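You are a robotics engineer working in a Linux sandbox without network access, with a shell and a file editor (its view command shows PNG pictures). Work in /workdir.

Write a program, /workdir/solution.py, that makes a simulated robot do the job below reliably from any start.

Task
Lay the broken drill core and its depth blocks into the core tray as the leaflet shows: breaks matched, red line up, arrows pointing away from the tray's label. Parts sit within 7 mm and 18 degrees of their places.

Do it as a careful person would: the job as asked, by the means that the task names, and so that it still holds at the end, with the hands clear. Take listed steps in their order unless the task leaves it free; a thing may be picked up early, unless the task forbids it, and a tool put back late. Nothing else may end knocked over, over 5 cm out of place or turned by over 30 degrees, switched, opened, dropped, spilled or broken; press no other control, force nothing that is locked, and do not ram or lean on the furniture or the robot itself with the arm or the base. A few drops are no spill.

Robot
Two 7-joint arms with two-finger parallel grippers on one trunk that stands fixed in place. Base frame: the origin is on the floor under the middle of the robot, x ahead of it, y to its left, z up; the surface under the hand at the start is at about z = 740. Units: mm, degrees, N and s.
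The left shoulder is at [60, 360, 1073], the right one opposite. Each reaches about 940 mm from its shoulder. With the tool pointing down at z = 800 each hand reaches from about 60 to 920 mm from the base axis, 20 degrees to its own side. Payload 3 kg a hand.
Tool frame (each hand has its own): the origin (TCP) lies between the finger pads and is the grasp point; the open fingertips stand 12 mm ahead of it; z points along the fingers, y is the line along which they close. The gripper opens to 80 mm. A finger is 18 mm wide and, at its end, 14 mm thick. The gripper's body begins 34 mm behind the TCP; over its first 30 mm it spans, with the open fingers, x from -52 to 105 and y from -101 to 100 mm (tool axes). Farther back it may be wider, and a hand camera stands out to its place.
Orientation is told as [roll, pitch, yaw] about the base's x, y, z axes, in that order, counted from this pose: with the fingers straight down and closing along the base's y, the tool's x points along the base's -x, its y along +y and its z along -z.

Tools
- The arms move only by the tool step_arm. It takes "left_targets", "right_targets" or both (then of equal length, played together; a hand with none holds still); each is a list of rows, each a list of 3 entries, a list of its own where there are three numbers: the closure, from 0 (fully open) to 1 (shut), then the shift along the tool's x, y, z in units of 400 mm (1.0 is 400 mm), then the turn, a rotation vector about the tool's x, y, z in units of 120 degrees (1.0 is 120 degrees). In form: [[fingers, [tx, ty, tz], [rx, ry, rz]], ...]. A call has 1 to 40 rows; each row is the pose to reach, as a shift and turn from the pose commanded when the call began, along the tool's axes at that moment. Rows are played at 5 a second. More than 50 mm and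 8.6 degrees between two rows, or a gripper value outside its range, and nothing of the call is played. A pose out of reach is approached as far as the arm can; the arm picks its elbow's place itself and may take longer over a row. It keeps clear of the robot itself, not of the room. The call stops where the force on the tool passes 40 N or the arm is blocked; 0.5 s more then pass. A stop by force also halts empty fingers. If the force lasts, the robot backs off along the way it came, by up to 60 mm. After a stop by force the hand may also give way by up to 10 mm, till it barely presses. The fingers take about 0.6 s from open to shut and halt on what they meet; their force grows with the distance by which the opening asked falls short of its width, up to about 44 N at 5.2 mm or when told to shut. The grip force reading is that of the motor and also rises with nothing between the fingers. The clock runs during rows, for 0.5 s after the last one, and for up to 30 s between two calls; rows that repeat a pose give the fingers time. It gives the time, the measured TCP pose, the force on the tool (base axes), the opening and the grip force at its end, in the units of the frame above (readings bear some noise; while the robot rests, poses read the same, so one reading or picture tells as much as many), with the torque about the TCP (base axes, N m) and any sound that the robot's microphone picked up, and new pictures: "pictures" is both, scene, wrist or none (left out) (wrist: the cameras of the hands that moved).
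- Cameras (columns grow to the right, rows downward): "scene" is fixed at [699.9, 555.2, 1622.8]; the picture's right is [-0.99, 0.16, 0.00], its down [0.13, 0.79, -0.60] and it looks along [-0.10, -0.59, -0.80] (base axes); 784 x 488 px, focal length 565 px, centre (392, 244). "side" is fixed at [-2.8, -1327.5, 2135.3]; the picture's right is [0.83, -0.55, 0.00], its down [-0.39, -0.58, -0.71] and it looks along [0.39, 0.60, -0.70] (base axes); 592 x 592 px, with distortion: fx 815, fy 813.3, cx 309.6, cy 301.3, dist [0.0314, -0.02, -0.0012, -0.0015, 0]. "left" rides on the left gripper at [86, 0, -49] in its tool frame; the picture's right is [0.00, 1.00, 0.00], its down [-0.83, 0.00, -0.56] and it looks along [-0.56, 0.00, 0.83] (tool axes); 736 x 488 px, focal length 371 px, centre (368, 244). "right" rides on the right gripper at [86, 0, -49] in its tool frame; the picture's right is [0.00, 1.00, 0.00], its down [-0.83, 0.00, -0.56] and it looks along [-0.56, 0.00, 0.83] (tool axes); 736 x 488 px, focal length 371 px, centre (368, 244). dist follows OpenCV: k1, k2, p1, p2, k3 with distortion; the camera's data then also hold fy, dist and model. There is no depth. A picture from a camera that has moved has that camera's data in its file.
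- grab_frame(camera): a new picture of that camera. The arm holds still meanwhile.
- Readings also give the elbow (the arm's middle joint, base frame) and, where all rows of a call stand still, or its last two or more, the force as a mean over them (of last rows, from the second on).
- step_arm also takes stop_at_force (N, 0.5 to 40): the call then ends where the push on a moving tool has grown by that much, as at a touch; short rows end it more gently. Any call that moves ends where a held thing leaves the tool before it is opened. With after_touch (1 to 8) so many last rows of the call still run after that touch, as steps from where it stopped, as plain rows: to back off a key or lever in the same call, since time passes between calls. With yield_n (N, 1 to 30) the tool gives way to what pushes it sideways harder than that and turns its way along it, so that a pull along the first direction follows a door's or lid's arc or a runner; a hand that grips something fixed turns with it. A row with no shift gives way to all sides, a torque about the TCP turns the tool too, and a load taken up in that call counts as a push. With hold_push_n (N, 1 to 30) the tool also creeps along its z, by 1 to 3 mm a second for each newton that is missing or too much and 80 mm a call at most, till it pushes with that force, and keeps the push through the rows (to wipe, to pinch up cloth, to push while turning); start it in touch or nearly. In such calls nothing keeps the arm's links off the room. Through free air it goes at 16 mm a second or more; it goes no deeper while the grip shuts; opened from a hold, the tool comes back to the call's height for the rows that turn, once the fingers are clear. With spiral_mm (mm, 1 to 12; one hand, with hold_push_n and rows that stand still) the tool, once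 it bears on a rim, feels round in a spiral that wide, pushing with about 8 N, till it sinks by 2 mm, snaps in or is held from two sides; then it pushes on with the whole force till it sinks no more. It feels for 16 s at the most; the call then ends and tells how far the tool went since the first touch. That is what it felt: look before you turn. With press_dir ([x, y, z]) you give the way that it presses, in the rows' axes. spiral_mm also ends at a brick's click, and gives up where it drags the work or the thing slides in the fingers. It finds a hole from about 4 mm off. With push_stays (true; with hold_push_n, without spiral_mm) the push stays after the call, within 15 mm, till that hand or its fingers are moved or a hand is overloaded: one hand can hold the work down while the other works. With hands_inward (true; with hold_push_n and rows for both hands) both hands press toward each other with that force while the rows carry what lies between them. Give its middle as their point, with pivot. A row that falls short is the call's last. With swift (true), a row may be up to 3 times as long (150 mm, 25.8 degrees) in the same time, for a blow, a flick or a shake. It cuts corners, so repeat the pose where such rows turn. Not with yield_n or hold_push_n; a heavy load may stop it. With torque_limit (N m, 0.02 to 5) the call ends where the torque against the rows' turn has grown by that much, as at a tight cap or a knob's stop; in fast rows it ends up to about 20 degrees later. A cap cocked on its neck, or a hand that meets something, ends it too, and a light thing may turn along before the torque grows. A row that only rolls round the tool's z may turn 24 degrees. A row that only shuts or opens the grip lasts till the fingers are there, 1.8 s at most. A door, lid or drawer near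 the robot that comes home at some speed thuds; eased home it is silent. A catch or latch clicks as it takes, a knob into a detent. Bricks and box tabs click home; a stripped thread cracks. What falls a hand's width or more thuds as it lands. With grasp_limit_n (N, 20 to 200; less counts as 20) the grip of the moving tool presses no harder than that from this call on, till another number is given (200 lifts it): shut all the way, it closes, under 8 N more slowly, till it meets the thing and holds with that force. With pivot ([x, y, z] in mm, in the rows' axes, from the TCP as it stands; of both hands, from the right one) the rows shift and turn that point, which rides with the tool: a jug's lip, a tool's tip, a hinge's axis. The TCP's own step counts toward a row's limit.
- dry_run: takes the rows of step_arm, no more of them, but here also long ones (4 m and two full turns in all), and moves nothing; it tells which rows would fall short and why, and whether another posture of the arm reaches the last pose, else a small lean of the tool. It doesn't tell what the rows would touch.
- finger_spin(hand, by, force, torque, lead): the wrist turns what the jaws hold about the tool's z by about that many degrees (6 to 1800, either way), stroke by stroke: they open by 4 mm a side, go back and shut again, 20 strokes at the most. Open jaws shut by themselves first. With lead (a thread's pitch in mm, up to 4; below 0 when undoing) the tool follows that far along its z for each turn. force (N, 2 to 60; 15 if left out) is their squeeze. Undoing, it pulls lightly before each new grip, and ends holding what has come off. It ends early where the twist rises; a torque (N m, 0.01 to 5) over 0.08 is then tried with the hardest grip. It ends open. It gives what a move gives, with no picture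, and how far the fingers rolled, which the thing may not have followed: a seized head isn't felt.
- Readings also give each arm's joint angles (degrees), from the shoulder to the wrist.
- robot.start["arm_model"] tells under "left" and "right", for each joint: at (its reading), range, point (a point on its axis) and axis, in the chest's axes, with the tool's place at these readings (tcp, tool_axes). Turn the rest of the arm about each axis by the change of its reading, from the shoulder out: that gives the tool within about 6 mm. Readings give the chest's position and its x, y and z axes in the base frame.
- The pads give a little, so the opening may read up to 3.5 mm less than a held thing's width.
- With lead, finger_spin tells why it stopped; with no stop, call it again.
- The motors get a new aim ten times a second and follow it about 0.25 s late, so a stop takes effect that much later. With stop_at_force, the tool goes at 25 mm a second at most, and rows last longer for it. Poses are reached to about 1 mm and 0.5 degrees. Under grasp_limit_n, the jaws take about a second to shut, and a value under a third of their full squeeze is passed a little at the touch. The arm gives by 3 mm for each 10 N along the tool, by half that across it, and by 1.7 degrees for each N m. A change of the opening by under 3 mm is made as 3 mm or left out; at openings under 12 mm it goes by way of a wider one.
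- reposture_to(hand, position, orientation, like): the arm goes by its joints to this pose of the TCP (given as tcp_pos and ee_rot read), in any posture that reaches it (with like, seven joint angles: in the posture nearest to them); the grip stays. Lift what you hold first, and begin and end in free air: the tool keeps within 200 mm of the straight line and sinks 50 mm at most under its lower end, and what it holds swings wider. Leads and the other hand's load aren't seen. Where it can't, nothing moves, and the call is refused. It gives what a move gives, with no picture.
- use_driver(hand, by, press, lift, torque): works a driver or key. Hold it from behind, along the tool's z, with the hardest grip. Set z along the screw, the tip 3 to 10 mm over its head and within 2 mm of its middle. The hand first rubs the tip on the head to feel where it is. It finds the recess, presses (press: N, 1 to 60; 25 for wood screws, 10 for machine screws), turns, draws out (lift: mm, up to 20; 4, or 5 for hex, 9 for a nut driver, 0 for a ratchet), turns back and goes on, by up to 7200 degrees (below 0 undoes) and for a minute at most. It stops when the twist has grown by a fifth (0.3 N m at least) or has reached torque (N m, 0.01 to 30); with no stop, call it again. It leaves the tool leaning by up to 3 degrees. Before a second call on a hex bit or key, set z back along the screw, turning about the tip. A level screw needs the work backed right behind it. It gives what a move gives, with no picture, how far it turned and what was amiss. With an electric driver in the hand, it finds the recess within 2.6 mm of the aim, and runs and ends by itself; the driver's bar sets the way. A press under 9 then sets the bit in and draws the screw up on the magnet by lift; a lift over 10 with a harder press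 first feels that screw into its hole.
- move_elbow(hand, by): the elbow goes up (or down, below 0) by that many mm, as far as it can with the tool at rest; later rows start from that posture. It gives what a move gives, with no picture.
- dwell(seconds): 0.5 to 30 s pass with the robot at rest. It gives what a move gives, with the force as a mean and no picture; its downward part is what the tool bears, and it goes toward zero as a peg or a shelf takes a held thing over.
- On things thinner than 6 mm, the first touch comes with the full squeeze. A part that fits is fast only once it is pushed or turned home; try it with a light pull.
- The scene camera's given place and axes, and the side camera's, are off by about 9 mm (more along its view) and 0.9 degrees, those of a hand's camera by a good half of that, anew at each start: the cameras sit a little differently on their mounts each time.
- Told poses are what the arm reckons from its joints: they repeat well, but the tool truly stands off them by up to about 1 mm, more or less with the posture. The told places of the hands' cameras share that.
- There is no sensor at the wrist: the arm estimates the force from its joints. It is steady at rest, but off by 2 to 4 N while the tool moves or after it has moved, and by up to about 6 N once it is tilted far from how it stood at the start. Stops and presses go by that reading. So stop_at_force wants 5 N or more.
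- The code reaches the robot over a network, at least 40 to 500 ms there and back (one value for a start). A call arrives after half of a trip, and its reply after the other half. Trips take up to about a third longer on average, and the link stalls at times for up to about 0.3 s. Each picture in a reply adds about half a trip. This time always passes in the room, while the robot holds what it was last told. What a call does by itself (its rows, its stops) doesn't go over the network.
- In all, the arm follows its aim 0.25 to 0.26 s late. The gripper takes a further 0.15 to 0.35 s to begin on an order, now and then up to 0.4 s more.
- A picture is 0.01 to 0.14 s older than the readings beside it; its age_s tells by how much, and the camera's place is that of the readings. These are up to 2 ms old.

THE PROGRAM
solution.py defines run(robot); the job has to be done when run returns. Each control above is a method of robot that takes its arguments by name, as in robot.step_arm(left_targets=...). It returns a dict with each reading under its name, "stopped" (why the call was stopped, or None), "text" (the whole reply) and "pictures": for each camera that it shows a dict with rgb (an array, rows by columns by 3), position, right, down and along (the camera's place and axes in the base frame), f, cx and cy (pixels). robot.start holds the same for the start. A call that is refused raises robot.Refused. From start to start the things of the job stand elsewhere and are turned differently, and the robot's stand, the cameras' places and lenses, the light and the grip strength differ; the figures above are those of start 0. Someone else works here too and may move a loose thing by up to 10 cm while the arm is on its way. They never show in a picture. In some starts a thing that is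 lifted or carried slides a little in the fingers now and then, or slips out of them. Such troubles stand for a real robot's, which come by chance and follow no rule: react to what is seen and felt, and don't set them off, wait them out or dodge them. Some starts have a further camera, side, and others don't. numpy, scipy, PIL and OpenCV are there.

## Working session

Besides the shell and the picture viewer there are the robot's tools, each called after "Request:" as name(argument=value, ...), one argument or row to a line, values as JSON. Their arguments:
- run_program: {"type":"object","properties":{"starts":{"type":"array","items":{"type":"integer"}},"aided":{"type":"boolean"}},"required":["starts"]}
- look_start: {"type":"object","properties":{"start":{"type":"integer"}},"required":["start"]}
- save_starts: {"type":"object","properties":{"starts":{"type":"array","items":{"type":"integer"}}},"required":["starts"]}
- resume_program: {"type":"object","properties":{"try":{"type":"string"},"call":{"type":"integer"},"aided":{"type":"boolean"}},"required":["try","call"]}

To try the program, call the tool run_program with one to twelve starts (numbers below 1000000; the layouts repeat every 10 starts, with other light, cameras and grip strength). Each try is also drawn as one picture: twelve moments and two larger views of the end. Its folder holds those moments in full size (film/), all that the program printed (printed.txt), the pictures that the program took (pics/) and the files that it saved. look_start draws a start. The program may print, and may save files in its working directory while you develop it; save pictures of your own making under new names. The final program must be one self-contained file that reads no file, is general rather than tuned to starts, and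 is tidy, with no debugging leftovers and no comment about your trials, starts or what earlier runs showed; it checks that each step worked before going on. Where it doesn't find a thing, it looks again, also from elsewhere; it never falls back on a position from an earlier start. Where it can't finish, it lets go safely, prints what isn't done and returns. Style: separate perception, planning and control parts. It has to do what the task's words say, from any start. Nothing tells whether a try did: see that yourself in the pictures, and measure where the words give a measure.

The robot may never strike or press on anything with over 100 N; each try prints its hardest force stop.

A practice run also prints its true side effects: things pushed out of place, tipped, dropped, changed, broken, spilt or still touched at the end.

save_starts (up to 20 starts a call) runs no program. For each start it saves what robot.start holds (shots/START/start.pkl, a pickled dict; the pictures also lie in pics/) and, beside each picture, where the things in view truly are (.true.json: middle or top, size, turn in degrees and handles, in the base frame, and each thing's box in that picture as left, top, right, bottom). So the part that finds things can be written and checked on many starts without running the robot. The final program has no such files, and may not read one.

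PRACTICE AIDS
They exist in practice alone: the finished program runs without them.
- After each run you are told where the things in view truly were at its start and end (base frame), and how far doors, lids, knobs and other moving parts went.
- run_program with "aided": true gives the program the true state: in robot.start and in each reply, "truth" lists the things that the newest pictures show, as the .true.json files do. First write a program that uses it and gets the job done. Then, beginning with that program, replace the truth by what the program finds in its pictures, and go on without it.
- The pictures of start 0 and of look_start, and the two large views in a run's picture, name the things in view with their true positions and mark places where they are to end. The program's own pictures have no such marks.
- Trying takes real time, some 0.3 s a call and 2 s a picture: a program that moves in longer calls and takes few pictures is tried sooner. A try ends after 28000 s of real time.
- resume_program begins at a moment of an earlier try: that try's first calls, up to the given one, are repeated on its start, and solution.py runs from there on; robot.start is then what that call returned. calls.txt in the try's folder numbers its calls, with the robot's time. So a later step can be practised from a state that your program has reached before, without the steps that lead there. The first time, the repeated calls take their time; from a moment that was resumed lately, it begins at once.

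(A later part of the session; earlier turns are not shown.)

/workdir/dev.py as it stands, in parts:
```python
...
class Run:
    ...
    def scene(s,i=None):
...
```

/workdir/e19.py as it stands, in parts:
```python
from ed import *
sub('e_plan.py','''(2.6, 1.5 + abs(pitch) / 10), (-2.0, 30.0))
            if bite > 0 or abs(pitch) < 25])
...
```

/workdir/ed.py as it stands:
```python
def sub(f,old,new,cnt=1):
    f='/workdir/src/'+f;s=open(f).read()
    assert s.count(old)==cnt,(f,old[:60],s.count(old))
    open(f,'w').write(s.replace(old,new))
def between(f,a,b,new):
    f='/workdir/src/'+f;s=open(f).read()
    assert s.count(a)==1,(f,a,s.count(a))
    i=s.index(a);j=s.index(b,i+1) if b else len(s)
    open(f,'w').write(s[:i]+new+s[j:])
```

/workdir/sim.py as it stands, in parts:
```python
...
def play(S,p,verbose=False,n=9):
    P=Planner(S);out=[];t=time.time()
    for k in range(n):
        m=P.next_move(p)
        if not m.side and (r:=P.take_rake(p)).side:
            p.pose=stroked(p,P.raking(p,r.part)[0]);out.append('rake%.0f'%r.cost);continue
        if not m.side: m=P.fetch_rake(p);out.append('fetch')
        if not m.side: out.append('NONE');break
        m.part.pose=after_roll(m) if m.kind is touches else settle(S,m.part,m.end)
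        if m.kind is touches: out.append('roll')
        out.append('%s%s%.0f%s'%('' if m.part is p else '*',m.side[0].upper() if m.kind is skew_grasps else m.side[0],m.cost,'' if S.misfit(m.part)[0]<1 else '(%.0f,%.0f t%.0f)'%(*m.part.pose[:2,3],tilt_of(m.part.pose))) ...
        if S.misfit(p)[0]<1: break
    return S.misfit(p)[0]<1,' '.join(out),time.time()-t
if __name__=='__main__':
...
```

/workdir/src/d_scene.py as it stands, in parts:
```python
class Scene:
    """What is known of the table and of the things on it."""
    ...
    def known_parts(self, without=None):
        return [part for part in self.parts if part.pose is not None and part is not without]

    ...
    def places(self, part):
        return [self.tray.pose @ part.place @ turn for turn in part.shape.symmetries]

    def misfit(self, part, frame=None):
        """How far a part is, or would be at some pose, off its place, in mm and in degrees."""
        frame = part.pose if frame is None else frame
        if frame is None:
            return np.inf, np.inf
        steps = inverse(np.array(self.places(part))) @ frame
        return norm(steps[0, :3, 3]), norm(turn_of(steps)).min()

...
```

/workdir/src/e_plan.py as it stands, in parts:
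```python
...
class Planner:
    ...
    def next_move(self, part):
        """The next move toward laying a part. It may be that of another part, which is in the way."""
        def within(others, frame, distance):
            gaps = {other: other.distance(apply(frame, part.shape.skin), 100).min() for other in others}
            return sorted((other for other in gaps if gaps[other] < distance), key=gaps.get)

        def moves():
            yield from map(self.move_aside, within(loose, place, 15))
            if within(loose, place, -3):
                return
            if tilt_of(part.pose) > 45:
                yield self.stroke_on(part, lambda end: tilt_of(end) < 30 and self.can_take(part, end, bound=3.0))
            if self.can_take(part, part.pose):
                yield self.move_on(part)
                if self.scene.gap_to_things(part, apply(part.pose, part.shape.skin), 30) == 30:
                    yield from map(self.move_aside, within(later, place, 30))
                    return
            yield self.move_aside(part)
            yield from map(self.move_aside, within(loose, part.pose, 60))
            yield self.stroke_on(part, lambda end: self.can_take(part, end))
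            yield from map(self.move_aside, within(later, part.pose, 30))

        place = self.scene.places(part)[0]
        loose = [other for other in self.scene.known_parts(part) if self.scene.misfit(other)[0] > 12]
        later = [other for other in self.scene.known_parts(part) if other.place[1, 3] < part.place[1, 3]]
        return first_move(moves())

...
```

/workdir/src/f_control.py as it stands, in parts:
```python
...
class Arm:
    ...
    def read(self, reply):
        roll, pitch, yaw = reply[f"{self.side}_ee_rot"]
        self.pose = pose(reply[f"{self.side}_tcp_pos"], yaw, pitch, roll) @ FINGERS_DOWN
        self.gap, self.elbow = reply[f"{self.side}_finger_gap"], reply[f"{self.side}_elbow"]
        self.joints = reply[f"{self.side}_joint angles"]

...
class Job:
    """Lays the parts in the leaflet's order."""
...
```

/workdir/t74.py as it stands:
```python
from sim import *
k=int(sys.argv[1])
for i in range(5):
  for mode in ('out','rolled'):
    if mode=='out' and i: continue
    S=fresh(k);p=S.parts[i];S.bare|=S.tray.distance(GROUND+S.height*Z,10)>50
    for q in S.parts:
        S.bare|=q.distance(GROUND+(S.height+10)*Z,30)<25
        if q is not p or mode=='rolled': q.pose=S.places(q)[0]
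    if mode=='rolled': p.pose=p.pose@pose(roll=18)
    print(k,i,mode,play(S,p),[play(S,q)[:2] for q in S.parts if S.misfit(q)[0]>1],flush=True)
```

```bash
cd /workdir && python - <<'E'
from ed import *
sub('e_plan.py','''        place = self.scene.places(part)[0]
        loose = [other for other in self.scene.known_parts(part) if self.scene.misfit(other)[0] > 12]
        later = [other for other in self.scene.known_parts(part) if other.place[1, 3] < part.place[1, 3]]
''','''        place, known = self.scene.places(part)[0], self.scene.known_parts()
        loose = [other for other in known if other is not part and self.scene.misfit(other)[0] > 12]
        later = known[known.index(part) + 1:]
''')
s=open('sim.py').read()
s=s.replace("        if S.misfit(p)[0]<1: break\n    return S.misfit(p)[0]<1,","        if S.misfit(p)[0]<1 and S.misfit(p)[1]<8: break\n    return bool(S.misfit(p)[0]<1 and S.misfit(p)[1]<8),")
open('sim.py','w').write(s)
E
(python t74.py 0 > o1.txt 2>&1 &); python t74.py 1 > o2.txt 2>&1; sleep 10; cat o1.txt o2.txt; grep -E "INSPECT|END" runs/033_start76/log.txt | tail -3; tail -12 runs/033_start76/log.txt | cut -c1-120
```

```text
0 0 out (True, '*r2(552,-156 t0) *r3(548,-76 t0) *R12(540,52 t0) r2', 19.631829977035522) [(True, 'r4'), (True, 'r0'), (True, 'r0')]
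0 0 rolled (True, '*r2(552,-156 t0) *R11(556,-240 t0) r2', 11.644513607025146) [(True, 'r4'), (True, 'r0')]
0 1 rolled (True, '*r2(552,-156 t0) *r3(556,-244 t0) R20(548,-76 t18) r4', 11.826004028320312) [(True, 'r0'), (True, 'r0')]
0 2 rolled (True, '*r2(552,-156 t0) R20(556,-240 t18) r18(556,-240 t0) r4', 16.552025079727173) [(True, 'r0')]
1 0 out (True, '*l2(604,-4 t0) *l2(604,84 t0) *L13(604,-180 t0) l2', 13.033797979354858) [(True, 'l6'), (True, 'l0'), (True, 'l0')]
1 0 rolled (True, '*l2(604,-64 t0) *L13(604,-168 t0) l5', 6.343780755996704) [(True, 'l6'), (True, 'l0')]
1 1 rolled (True, '*l2(604,-64 t0) *l2(604,-168 t0) L22(604,24 t18) l21(604,76 t0) l6', 9.933147192001343) [(True, 'l0'), (True, 'l0')]
1 2 rolled (True, '*r2(604,-64 t0) R23(604,-168 t18) r22(604,-168 t0) r8', 8.275179624557495) [(True, 'r0')]
1 3 rolled (True, '*r2(604,-64 t0) R20(604,-168 t18) r18(604,-168 t0) r4', 6.67531156539917) [(True, 'r0')]
1 4 rolled (True, '*r2(604,-64 t0) *r3(604,-168 t0) R20(604,20 t18) l18(604,20 t0) r4', 9.115600347518921) [(True, 'r0'), (True, 'r1')]
328   758 INSPECT
334   773 END real 993s cpu 143s 299 MB worst seen [2.  3.9] max q5 43.6
330   762    measure white depth block PLACE [0.1 0.3 0.1][ 0.   0.  -0.1]  scores [7.9 7.9 9.9]
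332   766    tray True [ 715.  -160.4  739.9][-90.   -0.    0.1]
332   766    measure yellow depth block PLACE [ 0.8 -0.  -0.1][-2.  -0.   0.1]  scores [ 7.6  7.5 10.1]
332   766    measure short laterite piece PLACE [-0.7  0.8 -0.1][-0.2  0.  -0.7]  scores [ 9.4  9.4 11.8]
332   766    measure long laterite piece PLACE [ 0.7  0.1 -0.1][-0.3  0.  -1.9]  scores [ 8.2  8.2 10.3]
332   766    measure green depth block PLACE [-0.4  0.2  0. ][ 0.9  0.  -0.1]  scores [ 8.1  8.1 10.1]
332   766    measure long marl piece PLACE [ 0.2 -0.   0. ][-0.4  0.  -0.8]  scores [ 9.7  9.7 12.2]
332   766    measure short marl piece PLACE [-0.2 -0.1  0. ][-0.2  0.  -0.3]  scores [10.5 10.5 13.2]
332   766    measure red depth block PLACE [-0.6  1.4  0.1][ 1.   0.  -0.1]  scores [ 8.   7.9 10. ]
332   766    measure short basalt piece PLACE [-0.4 -0.1  0.1][-0.4  0.   1.1]  scores [6.8 6.7 8.4]
332   766    measure long basalt piece PLACE [-0.5  0.3  0.1][ 0.2  0.  -1.3]  scores [ 8.7  8.7 10.9]
334   773 END real 993s cpu 143s 299 MB worst seen [2.  3.9] max q5 43.6
```

```bash
cd /workdir && cat > src/redo.py <<'E'

_REDO=[{'long laterite piece'},{'yellow depth block','short granite piece'}]
_misfit=Scene.misfit
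def _m(s,p,frame=None):
    if _REDO and p.held: _REDO[0].discard(p.name)
    r=_misfit(s,p,frame)
    return (max(r[0],8.),r[1]) if frame is None and _REDO and p.name in _REDO[0] else r
Scene.misfit=_m
_jr=Job.run
def _r(j):
    _jr(j);_REDO.pop(0);Job.survey=lambda *a:True;_jr(j)
Job.run=_r
E
python mkres.py 033_start76 332 src/redo.py
```

```text
2154 solution.py
```

Request:
resume_program(
  try="033_start76",
  call=334,
)

```text
start 76: the program ran to its end; ended at 2275 s after 660 calls; force stops 0; side effects: none; picture: runs/048_start76/film.png
truly, at the start (base frame, mm): yellow depth block middle [586.0, -280.0, 760.0], turned -35.0 degrees; short laterite piece middle [893.0, -456.0, 758.0], turned 47.0 degrees; long laterite piece middle [642.0, 342.0, 758.0], turned -17.0 degrees; short sandstone piece middle [568.0, -101.0, 758.0], turned -13.0 degrees; long sandstone piece middle [700.0, -519.0, 766.0], turned -90.0 degrees; green depth block middle [589.0, -8.0, 760.0], turned -93.0 degrees; long marl piece middle [544.0, 90.0, 758.0], turned 98.0 degrees; short marl piece middle [768.0, -539.0, 766.0], turned -90.0 degrees; long limestone piece middle [549.0, -422.0, 758.0], turned 168.0 degrees; short limestone piece middle [543.0, 222.0, 758.0], turned 178.0 degrees; red depth block middle [529.0, -261.0, 760.0], turned 28.0 degrees; short basalt piece middle [700.0, -397.0, 766.0], turned -90.0 degrees; long basalt piece middle [700.0, 106.0, 766.0], turned -90.0 degrees; short granite piece middle [802.0, 342.0, 758.0], turned -107.0 degrees; long granite piece middle [612.0, -605.0, 758.0], turned 164.0 degrees; white depth block middle [541.0, -173.0, 760.0], turned 146.0 degrees
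truly, at the end (base frame, mm): yellow depth block middle [553.0, -96.0, 760.0], turned 180.0 degrees; short laterite piece middle [773.0, -58.0, 763.0], turned -92.0 degrees; long laterite piece middle [773.0, -128.0, 763.0], turned -90.0 degrees; short sandstone piece middle [773.0, -199.0, 763.0], turned -90.0 degrees; long sandstone piece middle [774.0, -264.0, 763.0], turned -90.0 degrees; green depth block middle [715.0, -16.0, 765.0], turned 90.0 degrees; long marl piece middle [716.0, -74.0, 763.0], turned -90.0 degrees; short marl piece middle [715.0, -140.0, 763.0], turned -90.0 degrees; long limestone piece middle [716.0, -212.0, 763.0], turned -90.0 degrees; short limestone piece middle [715.0, -279.0, 763.0], turned -89.0 degrees; red depth block middle [658.0, -17.0, 765.0], turned -90.0 degrees; short basalt piece middle [657.0, -57.0, 763.0], turned -90.0 degrees; long basalt piece middle [657.0, -121.0, 763.0], turned -90.0 degrees; short granite piece middle [657.0, -181.0, 763.0], turned -90.0 degrees; long granite piece middle [657.0, -251.0, 763.0], turned -90.0 degrees; white depth block middle [657.0, -302.0, 765.0], turned -90.0 degrees
Done: all parts are seen within 2.7 mm and 3.2 degrees of their places.
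Not done: the yellow depth block is not at its place in the tray.
```

```bash
cd /workdir && grep -v SEARCHED runs/048_start76/log.txt | grep -E "LAY|plan|LOST|short (left|right)|!|release NO|refined NO" | sed 's/  */ /g; s/array//g; s/ piece//; s/ depth block//; s/scores.*//' | cut -c1-130 | head -60
```

```text
 0 0 LAY long laterite [ 773. -129.4 762.9][-89.7 0. -1.6]
 0 0 plan short marl right 2.7 squar open 44 lift 0.0 REST [540. -40. 757.9][ 0. -0. 0.] 2.8s
 12 802 plan long laterite right 11.2 skew_ open 52 lift 0.0 REST [ 552. -136. 757.9][180. -0. 0.] 6.4s
 24 834 plan long laterite right 3.7 squar open 44 lift 0.5 GOAL 0.1s
 36 857 LAY short marl [538.9 -40.1 757.9][0.4 0. 0.5]
 36 857 plan short marl right 0.4 squar open 44 lift 0.0 GOAL 0.1s
 52 891 LAY yellow [773.3 -17. 764.9][87.5 0. -0. ]
 52 891 plan yellow right 23.0 squar open 44 lift 0.0 REST [552. -96. 759.9][ 0. -0. 0.] 2.6s
 54 900 refined NO MOVE
 54 900 plan green left 2.4 squar open 44 lift 0.0 REST [552. -96. 759.9][ 0. -0. 0.] 2.0s
 70 937 plan yellow right 3.0 skew_ open 53 lift 0.0 REST [ 556. -212. 759.9][ 0. 0. -0.] 0.8s
 87 976 plan long marl right 3.6 squar open 44 lift 0.0 REST [556. -12. 757.9][ 0. -0. 0.] 5.8s
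101 1009 plan yellow right 5.3 squar open 44 lift 0.0 GOAL 0.1s
108 1025 release NO MOVE
122 1053 plan yellow right 10.2 squar open 44 lift 0.0 GOAL 0.1s
131 1077 ! stopped in row 8 (right hand): the force on the tool changed by as much as was asked; the []
132 1079 short right [773.7 -16.8 821. ] yaw 90 tilt 1 lean -0 aim [773.1 -16.8 786.8] yaw 90 tilt 1 lean -0 q [ 28. 67. -5. 49. 4
137 1086 ! stopped in row 9 (right hand): the force on the tool changed by as much as was asked; the []
138 1088 short right [773.5 -17. 820.5] yaw 90 tilt 0 lean 0 aim [773. -17.3 786.2] yaw 90 tilt 1 lean -0 q [ 28. 67. -5. 49. 4. 6
152 1115 plan yellow right 20.2 squar open 44 lift 0.0 GOAL 2.8s
162 1143 ! stopped in row 9 (right hand): the force on the tool changed by as much as was asked; the []
163 1145 short right [773.8 -17.2 821.1] yaw 90 tilt 1 lean -0 aim [773.1 -17.8 787. ] yaw 90 tilt 1 lean -0 q [ 29. 67. -7. 49. 6
167 1151 ! stopped in row 9 (right hand): the force on the tool changed by as much as was asked; the []
168 1152 short right [773. -17.1 821.6] yaw 90 tilt 1 lean -0 aim [773.2 -17.7 786.8] yaw 90 tilt 1 lean -0 q [ 29. 67. -6. 50. 6.
182 1180 LAY yellow [ 555.3 -211.4 759.9][-1.2 0. -0. ]
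182 1180 plan yellow right 29.9 squar open 44 lift 0.0 GOAL 4.9s
192 1210 ! stopped in row 8 (right hand): the force on the tool changed by as much as was asked; the []
193 1211 short right [773.3 -18. 821.3] yaw 90 tilt 1 lean 0 aim [773.2 -18.2 786.8] yaw 90 tilt 1 lean -0 q [ 30. 68. -9. 48. 8. 
197 1217 ! stopped in row 9 (right hand): the force on the tool changed by as much as was asked; the []
198 1219 short right [773.7 -17.2 821.2] yaw 90 tilt 1 lean 0 aim [773.2 -18.3 786.8] yaw 90 tilt 1 lean -0 q [ 30. 68. -9. 48. 8.
212 1246 plan yellow right 40.1 squar open 44 lift 0.0 GOAL 4.6s
221 1275 ! stopped in row 9 (right hand): the force on the tool changed by as much as was asked; the []
222 1277 short right [774.2 -17.2 821.5] yaw 90 tilt 1 lean -0 aim [773.2 -18.5 787.1] yaw 90 tilt 1 lean -0 q [ 31. 67. -10. 49. 
226 1282 ! stopped in row 9 (right hand): the force on the tool changed by as much as was asked; the []
227 1284 short right [773. -17.6 821.3] yaw 90 tilt 1 lean -1 aim [773. -18.4 787. ] yaw 90 tilt 1 lean -0 q [ 31. 66. -10. 50. 9.
243 1315 plan yellow right 50.1 squar open 44 lift 0.0 GOAL 4.4s
252 1343 ! stopped in row 9 (right hand): the force on the tool changed by as much as was asked; the []
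253 1344 short right [773.1 -16.3 821.3] yaw 90 tilt 1 lean -0 aim [773.1 -18. 786.9] yaw 90 tilt 1 lean -0 q [ 31. 67. -11. 49. 1
257 1350 ! stopped in row 9 (right hand): the force on the tool changed by as much as was asked; the []
258 1352 short right [773.5 -16.7 821.3] yaw 90 tilt 1 lean -0 aim [773.1 -17.7 786.9] yaw 90 tilt 1 lean -0 q [ 31. 67. -10. 49. 
273 1381 LAY green [550.6 -96.3 759.9][ 0.1 0. -0. ]
273 1381 plan green left 0.4 squar open 44 lift 0.0 GOAL 0.1s
287 1414 LAY long marl [556.4 -12.6 757.9][-0.3 0. 0.1]
287 1414 plan long marl right 0.4 squar open 44 lift 0.0 GOAL 0.1s
302 1451 LAY short granite [ 657.3 -184.6 762.9][-89.2 0. -1.9]
302 1451 plan short granite right 1.6 squar open 44 lift 0.0 GOAL 0.2s
317 1479 LAY yellow [ 557. -212.2 759.9][-1. 0. 0.]
317 1479 plan yellow right 60.0 squar open 44 lift 0.0 GOAL 5.7s
325 1507 release NO MOVE
339 1535 plan yellow right 64.9 squar open 44 lift 0.0 GOAL 5.6s
348 1564 ! stopped in row 8 (right hand): the force on the tool changed by as much as was asked; the []
349 1566 short right [773.8 -16.9 821.5] yaw 90 tilt 1 lean -0 aim [773.3 -18.3 787. ] yaw 90 tilt 1 lean -0 q [ 32. 68. -12. 48. 
353 1572 ! stopped in row 9 (right hand): the force on the tool changed by as much as was asked; the []
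354 1573 short right [773.5 -17.4 821.5] yaw 90 tilt 2 lean 0 aim [773.4 -18.1 787.1] yaw 90 tilt 1 lean -0 q [ 31. 68. -11. 48. 1
368 1601 plan yellow right 74.9 squar open 44 lift 0.0 GOAL 6.0s
377 1630 ! stopped in row 9 (right hand): the force on the tool changed by as much as was asked; the []
378 1632 short right [772.8 -17.8 821.7] yaw 90 tilt 1 lean -1 aim [773.1 -19. 788. ] yaw 90 tilt 1 lean -0 q [ 31. 65. -11. 53. 1
382 1638 ! stopped in row 9 (right hand): the force on the tool changed by as much as was asked; the []
383 1639 short right [773.5 -16.6 821.5] yaw 90 tilt 1 lean -0 aim [773.2 -17.7 787.1] yaw 90 tilt 0 lean -0 q [ 31. 66. -11. 51. 
398 1669 LAY yellow [554.2 -96.8 759.9][-0. 0. -0.]
```

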